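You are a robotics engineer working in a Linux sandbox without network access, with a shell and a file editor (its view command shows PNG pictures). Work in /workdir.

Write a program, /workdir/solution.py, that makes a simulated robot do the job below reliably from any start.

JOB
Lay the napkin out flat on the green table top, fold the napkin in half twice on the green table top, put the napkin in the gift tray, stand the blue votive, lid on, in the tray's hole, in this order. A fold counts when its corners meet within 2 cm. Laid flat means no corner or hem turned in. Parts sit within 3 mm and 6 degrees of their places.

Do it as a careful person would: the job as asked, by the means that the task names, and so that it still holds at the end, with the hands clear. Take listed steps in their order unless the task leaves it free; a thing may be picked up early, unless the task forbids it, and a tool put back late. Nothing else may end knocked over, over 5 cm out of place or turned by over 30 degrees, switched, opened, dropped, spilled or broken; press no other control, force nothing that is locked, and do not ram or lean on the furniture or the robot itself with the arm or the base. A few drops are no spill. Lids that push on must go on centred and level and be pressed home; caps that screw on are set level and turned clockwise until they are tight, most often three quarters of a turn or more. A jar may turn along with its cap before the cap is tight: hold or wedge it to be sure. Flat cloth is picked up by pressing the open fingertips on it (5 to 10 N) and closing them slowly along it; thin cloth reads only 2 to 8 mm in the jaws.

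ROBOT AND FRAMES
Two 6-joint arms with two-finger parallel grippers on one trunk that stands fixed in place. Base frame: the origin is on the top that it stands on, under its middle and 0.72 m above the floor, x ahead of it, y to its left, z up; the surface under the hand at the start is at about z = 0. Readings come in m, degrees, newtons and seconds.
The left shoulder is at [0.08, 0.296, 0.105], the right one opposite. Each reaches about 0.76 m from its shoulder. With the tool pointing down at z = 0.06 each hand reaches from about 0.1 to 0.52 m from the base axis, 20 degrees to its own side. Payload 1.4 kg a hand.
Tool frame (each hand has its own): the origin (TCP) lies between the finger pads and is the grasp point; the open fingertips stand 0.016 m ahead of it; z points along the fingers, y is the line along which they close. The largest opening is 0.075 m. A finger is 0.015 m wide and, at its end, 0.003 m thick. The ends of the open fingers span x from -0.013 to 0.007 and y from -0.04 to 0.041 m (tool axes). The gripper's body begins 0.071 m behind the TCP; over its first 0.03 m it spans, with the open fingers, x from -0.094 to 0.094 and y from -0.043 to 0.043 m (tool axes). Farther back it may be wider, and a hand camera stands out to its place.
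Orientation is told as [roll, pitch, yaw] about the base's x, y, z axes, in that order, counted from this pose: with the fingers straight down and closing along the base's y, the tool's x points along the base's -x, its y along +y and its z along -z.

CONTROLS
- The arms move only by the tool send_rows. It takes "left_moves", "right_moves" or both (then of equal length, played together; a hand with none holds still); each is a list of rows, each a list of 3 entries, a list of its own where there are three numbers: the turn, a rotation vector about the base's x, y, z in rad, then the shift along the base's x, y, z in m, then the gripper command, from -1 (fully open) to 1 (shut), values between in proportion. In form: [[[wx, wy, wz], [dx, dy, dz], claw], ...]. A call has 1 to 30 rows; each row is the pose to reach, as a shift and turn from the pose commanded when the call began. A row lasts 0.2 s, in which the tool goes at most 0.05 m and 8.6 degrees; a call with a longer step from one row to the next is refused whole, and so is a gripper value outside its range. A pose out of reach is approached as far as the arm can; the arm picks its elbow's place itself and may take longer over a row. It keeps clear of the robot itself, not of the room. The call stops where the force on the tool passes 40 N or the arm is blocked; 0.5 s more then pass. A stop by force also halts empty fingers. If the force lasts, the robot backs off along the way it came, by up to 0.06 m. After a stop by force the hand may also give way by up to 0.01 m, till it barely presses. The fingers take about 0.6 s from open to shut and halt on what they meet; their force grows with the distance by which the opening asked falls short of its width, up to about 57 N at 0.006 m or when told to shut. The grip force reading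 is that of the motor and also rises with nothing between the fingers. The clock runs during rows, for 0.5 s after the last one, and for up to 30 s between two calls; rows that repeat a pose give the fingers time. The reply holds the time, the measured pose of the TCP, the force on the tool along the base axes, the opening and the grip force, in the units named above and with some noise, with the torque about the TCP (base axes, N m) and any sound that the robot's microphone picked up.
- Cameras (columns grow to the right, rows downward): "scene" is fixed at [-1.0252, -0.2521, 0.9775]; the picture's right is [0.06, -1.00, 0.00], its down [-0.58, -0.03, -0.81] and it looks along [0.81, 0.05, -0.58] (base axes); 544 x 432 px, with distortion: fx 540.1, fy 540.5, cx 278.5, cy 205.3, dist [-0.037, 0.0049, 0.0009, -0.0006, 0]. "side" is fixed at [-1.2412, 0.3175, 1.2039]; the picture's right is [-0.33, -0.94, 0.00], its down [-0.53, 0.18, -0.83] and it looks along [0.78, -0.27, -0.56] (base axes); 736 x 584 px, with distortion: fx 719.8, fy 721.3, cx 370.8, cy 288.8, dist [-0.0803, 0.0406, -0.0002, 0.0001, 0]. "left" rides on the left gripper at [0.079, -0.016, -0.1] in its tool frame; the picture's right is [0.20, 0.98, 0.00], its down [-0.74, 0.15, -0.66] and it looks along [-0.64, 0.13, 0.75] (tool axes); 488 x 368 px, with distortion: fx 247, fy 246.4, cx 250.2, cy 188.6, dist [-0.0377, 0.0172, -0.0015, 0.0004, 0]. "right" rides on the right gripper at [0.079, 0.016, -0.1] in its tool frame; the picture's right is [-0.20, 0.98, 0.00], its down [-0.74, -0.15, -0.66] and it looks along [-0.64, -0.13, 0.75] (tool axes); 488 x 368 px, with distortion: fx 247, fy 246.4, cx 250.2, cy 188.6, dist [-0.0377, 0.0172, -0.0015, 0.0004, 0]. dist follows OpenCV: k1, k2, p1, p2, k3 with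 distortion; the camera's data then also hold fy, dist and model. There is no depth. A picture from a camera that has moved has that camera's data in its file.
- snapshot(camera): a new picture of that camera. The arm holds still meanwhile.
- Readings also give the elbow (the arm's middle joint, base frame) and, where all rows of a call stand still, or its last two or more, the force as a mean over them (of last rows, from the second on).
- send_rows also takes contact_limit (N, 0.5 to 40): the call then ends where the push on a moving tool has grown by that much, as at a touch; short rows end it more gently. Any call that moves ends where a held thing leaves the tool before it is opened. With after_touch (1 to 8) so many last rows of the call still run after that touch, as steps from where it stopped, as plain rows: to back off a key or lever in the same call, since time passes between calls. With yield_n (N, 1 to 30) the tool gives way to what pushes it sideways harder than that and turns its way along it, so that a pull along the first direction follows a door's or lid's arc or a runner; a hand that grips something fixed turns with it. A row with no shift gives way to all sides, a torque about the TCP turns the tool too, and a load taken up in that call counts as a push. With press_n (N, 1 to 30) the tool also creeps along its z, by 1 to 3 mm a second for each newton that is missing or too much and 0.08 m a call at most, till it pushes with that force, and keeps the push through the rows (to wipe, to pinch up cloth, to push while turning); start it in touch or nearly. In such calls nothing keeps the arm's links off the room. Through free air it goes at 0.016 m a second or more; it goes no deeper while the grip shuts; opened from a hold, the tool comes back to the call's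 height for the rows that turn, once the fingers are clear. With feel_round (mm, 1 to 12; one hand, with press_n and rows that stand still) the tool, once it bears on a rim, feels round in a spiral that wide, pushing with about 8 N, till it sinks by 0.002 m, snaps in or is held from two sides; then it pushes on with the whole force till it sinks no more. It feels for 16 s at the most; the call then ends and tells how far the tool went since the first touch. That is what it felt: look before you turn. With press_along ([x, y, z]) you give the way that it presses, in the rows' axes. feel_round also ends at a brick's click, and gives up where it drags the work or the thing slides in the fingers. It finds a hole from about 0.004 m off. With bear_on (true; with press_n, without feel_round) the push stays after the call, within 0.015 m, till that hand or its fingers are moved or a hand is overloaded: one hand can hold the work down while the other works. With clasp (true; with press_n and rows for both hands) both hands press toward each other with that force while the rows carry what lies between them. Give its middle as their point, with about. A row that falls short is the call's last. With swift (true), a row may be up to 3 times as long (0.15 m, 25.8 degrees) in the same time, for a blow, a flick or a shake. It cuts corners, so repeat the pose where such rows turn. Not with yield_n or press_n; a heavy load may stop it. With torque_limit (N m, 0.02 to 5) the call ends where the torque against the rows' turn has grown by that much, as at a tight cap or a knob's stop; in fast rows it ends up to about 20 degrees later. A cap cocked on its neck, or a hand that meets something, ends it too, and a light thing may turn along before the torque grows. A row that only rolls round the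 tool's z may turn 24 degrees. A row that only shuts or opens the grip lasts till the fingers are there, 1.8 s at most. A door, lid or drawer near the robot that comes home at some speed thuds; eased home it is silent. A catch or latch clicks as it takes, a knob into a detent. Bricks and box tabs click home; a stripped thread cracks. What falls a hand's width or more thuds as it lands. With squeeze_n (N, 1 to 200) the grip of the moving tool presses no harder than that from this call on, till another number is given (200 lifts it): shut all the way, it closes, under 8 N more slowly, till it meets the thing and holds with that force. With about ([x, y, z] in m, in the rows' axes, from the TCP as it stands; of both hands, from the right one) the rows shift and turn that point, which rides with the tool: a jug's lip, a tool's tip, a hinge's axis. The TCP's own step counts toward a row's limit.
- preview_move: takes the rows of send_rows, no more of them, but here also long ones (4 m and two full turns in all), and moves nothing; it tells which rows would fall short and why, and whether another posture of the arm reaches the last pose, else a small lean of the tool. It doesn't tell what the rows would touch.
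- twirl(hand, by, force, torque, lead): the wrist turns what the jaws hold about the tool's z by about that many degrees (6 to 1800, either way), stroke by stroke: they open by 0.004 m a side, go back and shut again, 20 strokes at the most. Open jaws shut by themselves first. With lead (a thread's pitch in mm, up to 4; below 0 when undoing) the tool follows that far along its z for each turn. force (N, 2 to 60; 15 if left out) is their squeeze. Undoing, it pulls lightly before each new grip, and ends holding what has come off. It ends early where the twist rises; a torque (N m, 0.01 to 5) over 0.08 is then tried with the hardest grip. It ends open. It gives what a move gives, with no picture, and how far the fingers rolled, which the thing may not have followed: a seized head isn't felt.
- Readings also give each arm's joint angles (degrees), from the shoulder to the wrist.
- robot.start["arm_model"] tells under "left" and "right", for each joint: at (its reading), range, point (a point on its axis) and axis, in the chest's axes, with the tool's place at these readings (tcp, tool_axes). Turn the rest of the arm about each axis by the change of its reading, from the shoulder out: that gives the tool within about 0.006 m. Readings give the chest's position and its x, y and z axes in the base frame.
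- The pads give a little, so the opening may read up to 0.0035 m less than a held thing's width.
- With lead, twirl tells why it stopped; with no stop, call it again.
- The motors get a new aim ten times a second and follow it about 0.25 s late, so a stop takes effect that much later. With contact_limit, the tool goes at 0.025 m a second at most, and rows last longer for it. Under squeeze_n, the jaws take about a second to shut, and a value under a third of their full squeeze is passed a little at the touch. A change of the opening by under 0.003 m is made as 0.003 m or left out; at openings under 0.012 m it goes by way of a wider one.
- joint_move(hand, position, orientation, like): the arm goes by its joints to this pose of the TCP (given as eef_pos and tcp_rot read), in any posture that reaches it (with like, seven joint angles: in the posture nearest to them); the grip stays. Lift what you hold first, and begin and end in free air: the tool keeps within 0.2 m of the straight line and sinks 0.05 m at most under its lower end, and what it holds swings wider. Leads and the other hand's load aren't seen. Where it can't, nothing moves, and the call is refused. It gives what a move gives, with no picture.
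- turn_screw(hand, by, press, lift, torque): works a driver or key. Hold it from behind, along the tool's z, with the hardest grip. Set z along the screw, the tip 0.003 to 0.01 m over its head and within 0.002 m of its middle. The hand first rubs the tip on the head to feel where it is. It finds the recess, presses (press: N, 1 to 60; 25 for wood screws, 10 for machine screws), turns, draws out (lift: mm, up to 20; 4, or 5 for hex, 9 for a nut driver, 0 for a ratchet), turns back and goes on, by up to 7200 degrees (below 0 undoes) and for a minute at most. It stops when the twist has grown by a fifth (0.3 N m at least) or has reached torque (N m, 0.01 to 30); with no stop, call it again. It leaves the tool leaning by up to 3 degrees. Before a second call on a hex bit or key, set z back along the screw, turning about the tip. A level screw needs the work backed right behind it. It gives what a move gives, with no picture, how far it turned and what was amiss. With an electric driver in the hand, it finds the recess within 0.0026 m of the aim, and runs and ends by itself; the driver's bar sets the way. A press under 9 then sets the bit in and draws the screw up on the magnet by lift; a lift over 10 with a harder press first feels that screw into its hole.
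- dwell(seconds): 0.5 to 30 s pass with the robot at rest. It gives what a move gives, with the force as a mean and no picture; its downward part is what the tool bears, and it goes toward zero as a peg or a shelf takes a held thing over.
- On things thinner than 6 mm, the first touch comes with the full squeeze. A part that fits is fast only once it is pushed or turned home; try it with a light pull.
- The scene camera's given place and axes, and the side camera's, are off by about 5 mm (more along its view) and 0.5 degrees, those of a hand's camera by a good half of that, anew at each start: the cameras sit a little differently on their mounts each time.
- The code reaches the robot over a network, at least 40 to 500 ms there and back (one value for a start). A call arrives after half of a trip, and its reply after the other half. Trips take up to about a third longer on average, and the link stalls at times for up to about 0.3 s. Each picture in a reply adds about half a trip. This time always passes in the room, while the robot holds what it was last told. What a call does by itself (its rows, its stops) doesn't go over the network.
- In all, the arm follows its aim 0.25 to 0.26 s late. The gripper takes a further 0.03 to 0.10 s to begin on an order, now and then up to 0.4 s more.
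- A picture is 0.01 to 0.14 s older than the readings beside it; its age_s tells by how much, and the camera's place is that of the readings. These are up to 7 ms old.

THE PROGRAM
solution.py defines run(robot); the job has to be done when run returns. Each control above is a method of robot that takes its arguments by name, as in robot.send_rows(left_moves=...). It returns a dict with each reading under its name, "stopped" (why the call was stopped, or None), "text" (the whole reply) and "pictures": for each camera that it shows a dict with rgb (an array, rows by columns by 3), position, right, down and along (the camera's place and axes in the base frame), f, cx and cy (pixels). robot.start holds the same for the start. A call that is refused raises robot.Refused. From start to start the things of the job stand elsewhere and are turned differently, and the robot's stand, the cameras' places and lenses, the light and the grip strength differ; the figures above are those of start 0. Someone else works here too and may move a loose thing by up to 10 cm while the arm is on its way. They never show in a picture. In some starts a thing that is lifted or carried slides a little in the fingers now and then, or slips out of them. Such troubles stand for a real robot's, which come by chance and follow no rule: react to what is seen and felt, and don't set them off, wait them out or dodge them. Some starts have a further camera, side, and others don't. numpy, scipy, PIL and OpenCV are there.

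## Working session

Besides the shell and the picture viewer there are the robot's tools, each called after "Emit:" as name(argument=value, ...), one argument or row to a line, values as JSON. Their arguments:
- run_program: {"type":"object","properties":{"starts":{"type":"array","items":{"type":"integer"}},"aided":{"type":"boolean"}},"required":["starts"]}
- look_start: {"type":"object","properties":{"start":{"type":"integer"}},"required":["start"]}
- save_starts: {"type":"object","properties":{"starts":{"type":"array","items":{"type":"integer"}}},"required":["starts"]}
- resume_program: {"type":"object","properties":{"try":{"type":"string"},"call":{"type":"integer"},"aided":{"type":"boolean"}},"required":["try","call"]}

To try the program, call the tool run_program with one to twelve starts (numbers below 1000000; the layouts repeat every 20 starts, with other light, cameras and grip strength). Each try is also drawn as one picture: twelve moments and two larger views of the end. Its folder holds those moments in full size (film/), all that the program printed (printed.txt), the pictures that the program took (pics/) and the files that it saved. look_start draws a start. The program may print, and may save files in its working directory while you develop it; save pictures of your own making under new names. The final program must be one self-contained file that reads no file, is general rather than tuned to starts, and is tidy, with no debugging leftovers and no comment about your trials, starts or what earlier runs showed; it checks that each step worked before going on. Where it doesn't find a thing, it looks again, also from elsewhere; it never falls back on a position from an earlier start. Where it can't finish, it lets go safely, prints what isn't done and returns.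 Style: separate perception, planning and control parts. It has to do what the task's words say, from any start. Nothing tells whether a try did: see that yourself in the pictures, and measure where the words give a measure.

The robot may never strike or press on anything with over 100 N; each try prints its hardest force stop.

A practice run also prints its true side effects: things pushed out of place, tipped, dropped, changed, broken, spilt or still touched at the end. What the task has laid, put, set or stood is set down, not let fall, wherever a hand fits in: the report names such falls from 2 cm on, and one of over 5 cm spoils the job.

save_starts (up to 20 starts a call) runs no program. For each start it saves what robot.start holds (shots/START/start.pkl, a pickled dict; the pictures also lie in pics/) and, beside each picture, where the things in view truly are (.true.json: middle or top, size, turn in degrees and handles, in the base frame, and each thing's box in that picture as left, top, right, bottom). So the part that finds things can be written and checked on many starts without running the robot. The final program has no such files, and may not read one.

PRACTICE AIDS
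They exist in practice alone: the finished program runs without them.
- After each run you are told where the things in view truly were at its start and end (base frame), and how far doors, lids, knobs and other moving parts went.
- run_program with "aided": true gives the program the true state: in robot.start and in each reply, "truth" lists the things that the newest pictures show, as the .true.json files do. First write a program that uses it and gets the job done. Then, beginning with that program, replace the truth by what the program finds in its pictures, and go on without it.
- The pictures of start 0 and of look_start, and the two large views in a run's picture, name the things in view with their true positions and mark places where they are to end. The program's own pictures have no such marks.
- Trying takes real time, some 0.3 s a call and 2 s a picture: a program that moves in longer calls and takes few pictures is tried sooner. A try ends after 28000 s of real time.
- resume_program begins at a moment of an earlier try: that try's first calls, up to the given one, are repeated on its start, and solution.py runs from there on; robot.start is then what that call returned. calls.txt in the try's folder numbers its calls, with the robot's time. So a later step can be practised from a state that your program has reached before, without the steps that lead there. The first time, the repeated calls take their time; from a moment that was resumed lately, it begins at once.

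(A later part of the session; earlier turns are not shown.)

```bash
cd /workdir && ls -la src lib && wc -l src/* lib/*.py && cat solution.py
```

```text
lib:
total 56
drwxr-xr-x  3 agent agent 4096 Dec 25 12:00 .
drwxr-xr-x 10 agent agent 4096 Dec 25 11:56 ..
drwxr-xr-x  2 agent agent 4096 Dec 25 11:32 __pycache__
-rw-r--r--  1 agent agent 1256 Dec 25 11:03 cam.py
-rw-r--r--  1 agent agent 1442 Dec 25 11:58 cview.py
-rw-r--r--  1 agent agent 1934 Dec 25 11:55 dev.py
-rw-r--r--  1 agent agent 1413 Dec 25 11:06 draw.py
-rw-r--r--  1 agent agent 6300 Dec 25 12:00 exp.py
-rw-r--r--  1 agent agent 2404 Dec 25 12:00 fake.py
-rw-r--r--  1 agent agent 2614 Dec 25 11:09 posefit.py
-rw-r--r--  1 agent agent 4307 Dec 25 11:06 rob.py
-rw-r--r--  1 agent agent  933 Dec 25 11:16 show.py

src:
total 76
drwxr-xr-x  2 agent agent  4096 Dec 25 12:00 .
drwxr-xr-x 10 agent agent  4096 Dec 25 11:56 ..
-rw-r--r--  1 agent agent  1598 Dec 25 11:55 a_head.py
-rw-r--r--  1 agent agent 11515 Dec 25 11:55 b_kin.py
-rw-r--r--  1 agent agent  7803 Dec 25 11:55 c_motion.py
-rw-r--r--  1 agent agent  4326 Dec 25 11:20 d_camera.py
-rw-r--r--  1 agent agent  2890 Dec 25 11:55 e_viewplan.py
-rw-r--r--  1 agent agent  5797 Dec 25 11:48 f_colour.py
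-rw-r--r--  1 agent agent  7650 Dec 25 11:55 g_calib.py
-rw-r--r--  1 agent agent  2968 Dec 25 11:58 h_eyes.py
-rw-r--r--  1 agent agent  7747 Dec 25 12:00 i_cloth.py
-rw-r--r--  1 agent agent  1714 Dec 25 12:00 j_grip.py
   61 src/a_head.py
  214 src/b_kin.py
  150 src/c_motion.py
   82 src/d_camera.py
   46 src/e_viewplan.py
  106 src/f_colour.py
  122 src/g_calib.py
   56 src/h_eyes.py
  150 src/i_cloth.py
   30 src/j_grip.py
   28 lib/cam.py
   22 lib/cview.py
   38 lib/dev.py
   22 lib/draw.py
   98 lib/exp.py
   30 lib/fake.py
   51 lib/posefit.py
   78 lib/rob.py
   17 lib/show.py
 1401 total
import sys; sys.path.insert(0,'/workdir/lib')
from exp import *
def run(robot):
    x=X(robot);m=x.m;e=x.e
    S=ClothView(e.scene,[.2,0],.36,e.open_table,z=.02);c=S.points[S.cloth].mean(0)
    targets=disc_points(c,.15);h=L;tag='first'
    for op in range(4):
        M,cs=x.survey(h,targets,tag);tag=f'op{op}'
        if op==3:break
        T=[c for c in cs if c.true is not None and c.score>.3]
        pairs=[x.pair(a,b) for i,a in enumerate(T) for b in T[:i] if (a.true-b.true)%2];log('  pairs',[p and (round(p[0],1),p[1]) for p in pairs]);pairs=[p for p in pairs if p]
        if pairs:
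            _,far,C,Q=min(pairs,key=lambda p:p[0]);log('SPREAD far',far,[(C[h].true,C[h].hem,C[h].hemmed_side) for h in HANDS])
            first=h if m.aim(h)[0][2]>.17 else OTHER[h]
            if not all(x.pinch(k,C[k],Q[k]) for k in(first,OTHER[first])):break
            x.spread(far);targets=disc_points([.24,0],.2)
        else:
            opts=[(G.costs[0]*.1-c.score,k,c,G.q[0]) for c in cs[:3] for k in HANDS for G in[x.grips(k,c,[.22,SG[k]*.23],-SG[k]*np.pi/2)] if len(G)]
            _,h,c,q=min(opts,key=lambda o:o[0]);log('STREAK',h,c.true,round(c.score,2));x.park(OTHER[h])
            if not x.pinch(h,c,q):break
            x.streak(h);targets=np.array([[.22+dx,y,0] for dx in(-.08,0,.08) for y in np.linspace(-.22,.22,7)])
```

```bash
cd /workdir && cat src/a_head.py src/b_kin.py src/c_motion.py
```

```text
import numpy as np
import cv2
from scipy import ndimage
from scipy.optimize import least_squares
from scipy.spatial.transform import Rotation

HANDS = ("left", "right")
OTHER = {"left": "right", "right": "left"}
JOINTS = [0, 1, 3, 4, 5, 6]        # the readings list one more joint, which is fixed
TOOL_DOWN = np.diag([-1.0, 1.0, -1.0])
UP = np.array([0.0, 0.0, 1.0])
TIP = np.array([0.002, 0.0, 0.016])   # middle of the fingertips, tool frame
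FULL_OPENING = 0.075


class Unfinished(Exception):
    """A step of the job could not be done."""


def turn(vector):
    return Rotation.from_rotvec(vector).as_matrix()


def turn_vector(matrix):
    return Rotation.from_matrix(matrix).as_rotvec()


def unit(v):
    v = np.asarray(v, float)
    return v / (np.linalg.norm(v) + 1e-12)


def heading(angle):
    return np.array([np.cos(angle), np.sin(angle)])


def bearing(v):
    return float(np.arctan2(v[1], v[0]))


def wrap(angle, period=2 * np.pi):
    return (angle + period / 2) % period - period / 2


def at_height(xy, z):
    return np.array([xy[0], xy[1], z], float)


def tool_axes(yaw, lean=(0.0, 0.0)):
    """Fingers down, turned by yaw, then leant so that they point toward `lean` (its length in rad)."""
    return turn([lean[1], -lean[0], 0.0]) @ turn(UP * yaw) @ TOOL_DOWN


def yaw_of(axes):
    """The yaw of the tool once its lean is taken out."""
    tilt = unit(np.cross(-UP, axes[:, 2])) * np.arccos(np.clip(-axes[2, 2], -1, 1))
    return bearing(-(turn(-tilt) @ axes)[:, 0])


def claw_for(opening):
    return float(np.clip(1.0 - 2.0 * opening / FULL_OPENING, -1.0, 1.0))
class Chain:
    """Kinematics of one arm, and the balls that stand for its links. Joint angles may be stacks."""

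    # centre (tool frame) and radius: fingers, their rails, the gripper's body and the camera
    HAND_BALLS = np.array([
        [-0.020, 0.050, -0.055, 0.025], [-0.020, -0.050, -0.055, 0.025],
        [-0.075, 0.045, -0.068, 0.020], [-0.075, -0.045, -0.068, 0.020],
        [-0.044, 0.000, -0.095, 0.048], [0.083, 0.0, -0.106, 0.028], [0.035, 0.0, -0.112, 0.018]])

    def __init__(self, model, chest):
        self.rest = np.radians(np.array(model["at"])[JOINTS])
        limits = np.radians(np.array(model["range"])[JOINTS])
        self.low, self.high = limits[:, 0], limits[:, 1]
        self.points = np.array(model["point"])[JOINTS] + chest
        axes = np.array(model["axis"])[JOINTS]
        self.axes = axes / np.linalg.norm(axes, axis=1, keepdims=True)
        self.skew = np.array([np.cross(np.eye(3), a) for a in self.axes])
        self.skew2 = self.skew @ self.skew
        self.tcp = np.array(model["tcp"]) + chest
        u, _, vt = np.linalg.svd(np.array(model["tool_axes"]).T)
        self.tool = u @ vt
        self.foot = self.points[0][:2]
        shoulder, elbow, wrist, motor, roll = self.points[1:]
        outward = unit(self.axes[4] * (self.axes[4] @ (motor - roll)))
        balls = [(shoulder + (elbow - shoulder) * s, 0.04, 1) for s in (0.2, 0.45, 0.7)]
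        balls += [(elbow, 0.055, 1)] + [(elbow + (wrist - elbow) * s, 0.045, 2) for s in (0.35, 0.7)]
        balls += [(wrist, 0.042, 2), (motor + 0.02 * outward, 0.046, 3), (roll, 0.04, 4)]
        balls += [(self.tcp + self.tool @ b[:3], b[3], 5) for b in self.HAND_BALLS]
        self.ball_centre, self.ball_radius, self.ball_link = (np.array(column) for column in zip(*balls))

    def frames(self, q):
        """The turn and shift of each link from where it is at the model's readings."""
        change = (q - self.rest)[..., None, None]
        spins = np.eye(3) + np.sin(change) * self.skew + (1 - np.cos(change)) * self.skew2
        slides = self.points[:, :, None] - spins @ self.points[:, :, None]
        turns, shifts = spins.copy(), slides.copy()
        for i in range(1, 6):
            shifts[..., i, :, :] = shifts[..., i - 1, :, :] + turns[..., i - 1, :, :] @ slides[..., i, :, :]
            turns[..., i, :, :] = turns[..., i - 1, :, :] @ spins[..., i, :, :]
        return turns, shifts[..., 0]

    def pose(self, q):
        turns, shifts = self.frames(q)
        return turns[..., 5, :, :] @ self.tcp + shifts[..., 5, :], turns[..., 5, :, :] @ self.tool

    def state(self, q, base=0.0):
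        """TCP, tool axes, a point and the direction of each joint's axis, and the balls' centres."""
        turns, shifts = self.frames(q)
        shifts = shifts + base
        points = (turns @ self.points[:, :, None])[..., 0] + shifts
        axes = (turns @ self.axes[:, :, None])[..., 0]
        balls = (turns[..., self.ball_link, :, :] @ self.ball_centre[:, :, None])[..., 0] + shifts[..., self.ball_link, :]
        hand = turns[..., 5, :, :]
        return hand @ self.tcp + shifts[..., 5, :], hand @ self.tool, points, axes, balls


class Room:
    """What the links must keep off: the table, the wall with its sill, the mast and the arms' feet."""

    SILL_DEPTH = 0.058
    MAST_FOOT_RADIUS = 0.05

    def __init__(self, table_back, feet):
        self.table_back = table_back
        posts = [([0.0, 0.0, 0.03], [-0.17, 0.0, 0.56], 0.03), (np.zeros(3), UP * 0.04, self.MAST_FOOT_RADIUS)]
        posts += [(at_height(f, 0.0), at_height(f, 0.11), 0.06) for f in feet]
        self.roots, self.tops, self.radii = (np.array(column, float) for column in zip(*posts))
        self.margins = np.r_[0.003, 0.008, [0.022] * len(posts)]

    def gaps(self, centres):
        """Room left between each centre and each obstacle, and the direction that leads away from it."""
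        span, offset = self.tops - self.roots, centres[..., None, :] - self.roots
        offset = offset - span * np.clip(np.sum(offset * span, -1) / np.sum(span * span, -1), 0, 1)[..., None]
        length = np.linalg.norm(offset, axis=-1)
        planes = np.stack([centres[..., 2], self.table_back - self.SILL_DEPTH - centres[..., 0]], -1)
        normals = np.broadcast_to([UP, [-1.0, 0.0, 0.0]], planes.shape + (3,))
        return (np.concatenate([planes, length - self.radii], -1) - self.margins,
                np.concatenate([normals, offset / length[..., None]], -2))


class Arm:
    """One arm in true joint angles: the motors' readings plus the calibrated offsets."""

    LIMIT_MARGIN = np.radians(2.0)
    OWN_MARGIN, NEIGHBOUR_MARGIN = 0.022, 0.008

    def __init__(self, model, chest):
        self.chain = Chain(model, chest)
        self.offset, self.base = np.zeros(6), np.zeros(3)
        self.room = None

    def limits(self):
        """The joints' ranges, less the postures that are stretched out or folded back."""
        low = np.maximum(self.chain.low + self.LIMIT_MARGIN, np.radians([-180, -42, 32, -180, 15, -180]))
        high = np.minimum(self.chain.high - self.LIMIT_MARGIN, np.radians([180, 180, 165, 180, 165, 180]))
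        return low + self.offset, high + self.offset

    def read_pose(self, q):
        return self.chain.pose(q - self.offset)

    def tip(self, q):
        position, axes = self.chain.pose(q)
        return position + self.base + axes @ TIP, axes

    def balls(self, q):
        return self.chain.state(q, self.base)[4]

    def facing(self, xy):
        """The yaw at which the hand faces away from its own foot."""
        return bearing(np.asarray(xy[:2]) - self.chain.foot)

    def guess(self, point):
        return np.r_[self.facing(point), np.radians([15.0, 95.0, 70.0, 90.0, 0.0])]

    def _gaps(self, balls, neighbour):
        """For the balls from the forearm on: room left to each obstacle, and the way out."""
        chain = self.chain
        moving, upper = chain.ball_link >= 2, chain.ball_link == 1
        centres, radii = balls[..., moving, :], chain.ball_radius[moving, None]
        gaps, away = self.room.gaps(centres)
        own_reach = np.where(chain.ball_link[moving, None] == 5, chain.ball_radius[upper] + self.OWN_MARGIN, -1.0)
        obstacles = [(balls[..., None, upper, :], own_reach)]
        if neighbour is not None:
            obstacles.append((neighbour[..., None, :, :], chain.ball_radius + self.NEIGHBOUR_MARGIN))
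        for others, reach in obstacles:
            apart = centres[..., None, :] - others
            length = np.linalg.norm(apart, axis=-1)
            gaps = np.concatenate([gaps, length - reach], -1)
            away = np.concatenate([away, apart / length[..., None]], -2)
        return gaps - radii, away

    def clearance(self, q, neighbour):
        """The least room that each posture leaves; `neighbour` holds the other arm's balls."""
        _, _, points, _, balls = self.chain.state(q, self.base)
        outreach = (points[..., 5, :2] - self.chain.foot) * np.stack([np.cos(q[..., 0]), np.sin(q[..., 0])], -1)
        return np.minimum(self._gaps(balls, neighbour)[0].min((-1, -2)), outreach.sum(-1) - 0.06)

    def reach(self, point, axes):
        """Joint angles for a stack of tool axes with the fingertips at `point`, and which of them do it."""
        low, high = self.limits()
        q = np.tile(self.guess(point), (len(axes), 1))
        q[:, 5] = wrap(q[0, 0] - np.arctan2(-axes[:, 0, 1], axes[:, 1, 1]))
        for _ in range(14):
            q = np.clip(q, low, high)
            position, tool, points, spins, _ = self.chain.state(q, self.base)
            tip = position + tool @ TIP
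            error = np.c_[point - tip, 0.2 * turn_vector(axes @ np.swapaxes(tool, 1, 2))]
            slopes = np.concatenate([np.cross(spins, tip[:, None] - points), 0.2 * spins], -1)
            step = np.linalg.solve(slopes @ np.swapaxes(slopes, 1, 2) + 1e-5 * np.eye(6), slopes @ error[..., None])[..., 0]
            q = q + step * np.minimum(1.0, 0.5 / (np.abs(step).max(1, keepdims=True) + 1e-12))
        return np.clip(q, low, high), np.linalg.norm(error, axis=1) < 0.001

    def follow(self, point, wanted, q, neighbour, stiff=1.0):
        """Joint angles near q that put the fingertips at `point`, with the tool as near to `wanted` as
        limits and obstacles allow. Returns them with the miss in metres."""
        chain, (low, high) = self.chain, self.limits()
        moving = np.nonzero(chain.ball_link >= 2)[0]
        q, weight = np.clip(q, low, high), 0.006 * stiff
        for _ in range(40):
            position, axes, points, spins, balls = chain.state(q, self.base)
            tip = position + axes @ TIP
            gaps, away = self._gaps(balls, neighbour)
            hits = np.nonzero(gaps < 0)
            ball = moving[hits[0]]
            pushes = np.sum(np.cross(spins, balls[ball, None] - points) * away[hits][:, None], -1)
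            pushes *= np.arange(6) <= chain.ball_link[ball, None]
            error = np.r_[point - tip, weight * turn_vector(wanted @ axes.T), -0.5 * gaps[hits]]
            jacobian = np.vstack([np.cross(spins, tip - points).T, weight * spins.T, 0.5 * pushes])
            free = np.ones(6, bool)
            for _ in range(4):
                J = jacobian * free
                step = np.linalg.solve(J.T @ J + 2e-6 * np.eye(6), J.T @ error)
                blocked = ((q <= low) & (step < 0)) | ((q >= high) & (step > 0))
                if not blocked.any():
                    break
                free &= ~blocked
            size = np.abs(step).max()
            q = np.clip(q + step * min(1.0, 0.15 / (size + 1e-12)), low, high)
            if size < 3e-4:
                break
        return q, float(np.linalg.norm(error[:3]) - min(gaps.min(), 0.0))

    def route(self, start, goal, neighbour, floor):
        """Postures through which straight moves of the joints lead to `goal`, clear of everything and
        with the fingers above `floor`; None if none are found."""
        def room(q):
            tip, axes = self.tip(q)
            return np.minimum(self.clearance(q, neighbour), tip[..., 2] - 0.04 * np.abs(axes[..., 2, 1]) - floor)

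        def clear(a, b, samples):
            share = np.linspace(0, 1, samples + 2)[1:-1, None, None]
            allowed = np.minimum(room(a), 0) * (1 - share[..., 0]) + np.minimum(room(b), 0) * share[..., 0] - 0.003
            return np.all(room(a + (b - a) * share) > allowed, axis=0)

        def length(a, b):
            return np.linalg.norm((b - a) * [1.3, 1.0, 1.0, 0.8, 0.8, 0.6], axis=-1)

        if clear(start[None], goal[None], 30)[0]:
            return [goal]
        random = np.random.default_rng(0)
        for spread in (0.25, 0.45, 0.8):
            vias = start + (goal - start) * random.uniform(0, 1, (400, 1)) + random.normal(0, spread, (400, 6))
            vias = np.clip(vias, *self.limits())
            vias = vias[room(vias) > 0.005]
            vias = vias[np.argsort(length(start, vias) + length(vias, goal))][:150]
            if not len(vias):
                continue
            first, last = vias[clear(start[None], vias, 12)], vias[clear(vias, goal[None], 12)]
            pairs = sorted(((a, b) for a in first[:15] for b in last[:15]),
                           key=lambda p: length(start, p[0]) + length(*p) + length(p[1], goal))
            for a, b in pairs[:60]:
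                if clear(np.array([start, a, b]), np.array([a, b, goal]), 30).all():
                    return [a, b, goal]
        return None
class Move:
    """A goal for one hand: fingertip place, tool axes and opening; what is left out stays."""

    def __init__(self, point=None, axes=None, opening=None):
        self.point = None if point is None else np.asarray(point, float)
        self.axes, self.opening = axes, opening


class Motion:
    """Turns goals into rows, sends them and keeps track of what is commanded."""

    ROW_SHIFT, ROW_TURN, CALL_ROWS = 0.046, np.radians(8.2), 30

    def __init__(self, robot, model):
        self.robot = robot
        self.reply = robot.start
        chest = np.array(robot.start["chest position"])
        self.arms = {h: Arm(model[h], chest) for h in HANDS}
        self.commanded = {h: self.read_joints(h) for h in HANDS}
        self.opening = {h: FULL_OPENING for h in HANDS}

    def reading(self, hand, name):
        return np.array(self.reply[f"{hand}_{name}"], float)

    def read_joints(self, hand):
        """The joint readings, refined by the TCP's reading, which has the finer steps."""
        chain = self.arms[hand].chain
        q = np.radians(self.reading(hand, "joint angles")[JOINTS])
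        position, _, points, spins, _ = chain.state(q)
        J = np.cross(spins, position - points).T
        return q + J.T @ np.linalg.solve(J @ J.T + 0.005 * np.eye(3), self.reading(hand, "eef_pos") - position)

    def joints(self, hand):
        return self.read_joints(hand) + self.arms[hand].offset

    def aimed_joints(self, hand):
        return self.commanded[hand] + self.arms[hand].offset

    def tip(self, hand):
        return self.arms[hand].tip(self.joints(hand))

    def aim(self, hand):
        return self.arms[hand].tip(self.aimed_joints(hand))

    def balls(self, hand):
        return self.arms[hand].balls(self.aimed_joints(hand))

    def plan(self, goals, speed=0.18, least_rows=1, start=None):
        """Rows (true joint angles, opening) for each hand along straight legs through its goals,
        and the worst miss on the way."""
        goals = {h: g if isinstance(g, list) else [g] for h, g in goals.items()}
        latest = {h: self.aimed_joints(h) for h in HANDS} | (start or {})
        paths = {h: [(latest[h], self.opening[h])] for h in goals}
        wanted = {h: self.arms[h].tip(latest[h]) for h in goals}
        worst = 0.0
        for leg in range(max(len(g) for g in goals.values())):
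            legs, count = {}, least_rows
            for hand, moves in goals.items():
                move = moves[leg] if leg < len(moves) else Move()
                point, axes = wanted[hand]
                end = (point if move.point is None else move.point, axes if move.axes is None else move.axes)
                axes_at, angle = self._swing(self.arms[hand], point, axes, *end)
                opening = paths[hand][-1][1]
                legs[hand] = (point, end[0], axes_at, opening, opening if move.opening is None else move.opening)
                count = max(count, np.linalg.norm(end[0] - point) / (0.2 * speed), 1.05 * angle / self.ROW_TURN)
                wanted[hand] = end
            count = int(np.ceil(count - 1e-6))
            for share in np.arange(1, count + 1) / count:
                row = {}
                for hand, (a, b, axes_at, open_a, open_b) in legs.items():
                    neighbour = self.arms[OTHER[hand]].balls(latest[OTHER[hand]])
                    latest[hand], miss = self.arms[hand].follow(a + (b - a) * share, axes_at(share), latest[hand], neighbour)
                    row[hand] = (latest[hand], open_a + (open_b - open_a) * share)
                    worst = max(worst, miss)
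                self._append(paths, row)
        return {h: p[1:] for h, p in paths.items()}, worst

    @staticmethod
    def _swing(arm, start, start_axes, end, end_axes):
        """The tool's axes along a leg, turning the way that the wrist's roll allows, and the angle."""
        def split(point, axes):
            tilt = unit(np.cross(-UP, axes[:, 2])) * np.arccos(np.clip(-axes[2, 2], -1, 1))
            facing = arm.facing(point)
            return tilt, facing + wrap(yaw_of(axes) - facing)
        (tilt_a, yaw_a), (tilt_b, yaw_b) = split(start, start_axes), split(end, end_axes)

        def axes_at(share):
            return turn(tilt_a + (tilt_b - tilt_a) * share) @ tool_axes(yaw_a + (yaw_b - yaw_a) * share)
        return axes_at, float(np.hypot(np.linalg.norm(tilt_b - tilt_a), yaw_b - yaw_a))

    def _append(self, paths, row):
        """Adds a row, in as many parts as the limits on one step ask for."""
        for parts in range(1, 200):
            shares = np.linspace(0, 1, parts + 1)
            steps = {h: np.array([paths[h][-1][0] + (q - paths[h][-1][0]) * s for s in shares]) for h, (q, _) in row.items()}
            poses = [self.arms[h].read_pose(steps[h]) for h in row]
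            if all(np.linalg.norm(np.diff(p, axis=0), axis=1).max() <= self.ROW_SHIFT
                   and np.linalg.norm(turn_vector(r[1:] @ np.swapaxes(r[:-1], 1, 2)), axis=1).max() <= self.ROW_TURN
                   for p, r in poses):
                break
        for hand, (_, opening) in row.items():
            before = paths[hand][-1][1]
            paths[hand] += list(zip(steps[hand][1:], before + (opening - before) * shares[1:]))

    def play(self, paths, rest=0, **options):
        """Sends the rows; returns why they were stopped, or None."""
        paths = {h: p + [p[-1]] * rest for h, p in paths.items()}
        for first in range(0, len(next(iter(paths.values()))), self.CALL_ROWS):
            rows, part = {}, {h: p[first:first + self.CALL_ROWS] for h, p in paths.items()}
            for hand, path in part.items():
                arm = self.arms[hand]
                p0, r0 = arm.chain.pose(self.commanded[hand])
                poses = [(*arm.read_pose(q), opening) for q, opening in path]
                rows[f"{hand}_moves"] = [[turn_vector(r @ r0.T).tolist(), (p - p0).tolist(), claw_for(opening)]
                                         for p, r, opening in poses]
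            self.reply = self.robot.send_rows(**rows, **options)
            stopped = self.reply["stopped"]
            for hand, path in part.items():
                self.commanded[hand] = path[-1][0] - self.arms[hand].offset
                self.opening[hand] = path[-1][1]
                if "press_n" not in options and not stopped and self._astray(hand):
                    stopped = "fell short"
            if stopped or "press_n" in options:
                self.commanded.update({h: self.read_joints(h) for h in part})
            if stopped:
                return stopped
        return None

    def _astray(self, hand):
        (point, axes), (aim, aim_axes) = self.tip(hand), self.aim(hand)
        return np.linalg.norm(point - aim) > 0.018 or np.linalg.norm(turn_vector(axes @ aim_axes.T)) > 0.1

    def go(self, goals, speed=0.18, least_rows=1, **options):
        """Moves the fingertips along straight legs."""
        paths, miss = self.plan(goals, speed, least_rows)
        return "out of reach" if miss > 0.015 else self.play(paths, **options)

    def travel(self, hand, q, opening=None, floor=0.085):
        """Moves a hand through free air to a posture, rising first if it is low."""
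        arm, paths = self.arms[hand], {hand: []}
        point, _ = self.aim(hand)
        if point[2] < floor:
            paths, _ = self.plan({hand: Move(at_height(point, floor + 0.01))})
        paths[hand].insert(0, (self.aimed_joints(hand), self.opening[hand]))
        route = arm.route(paths[hand][-1][0], q, self.balls(OTHER[hand]), floor)
        if route is None:
            return "no way"
        for via in route:
            self._append(paths, {hand: (via, self.opening[hand] if opening is None else opening)})
        return self.play({hand: paths[hand][1:]}, rest=1)
```

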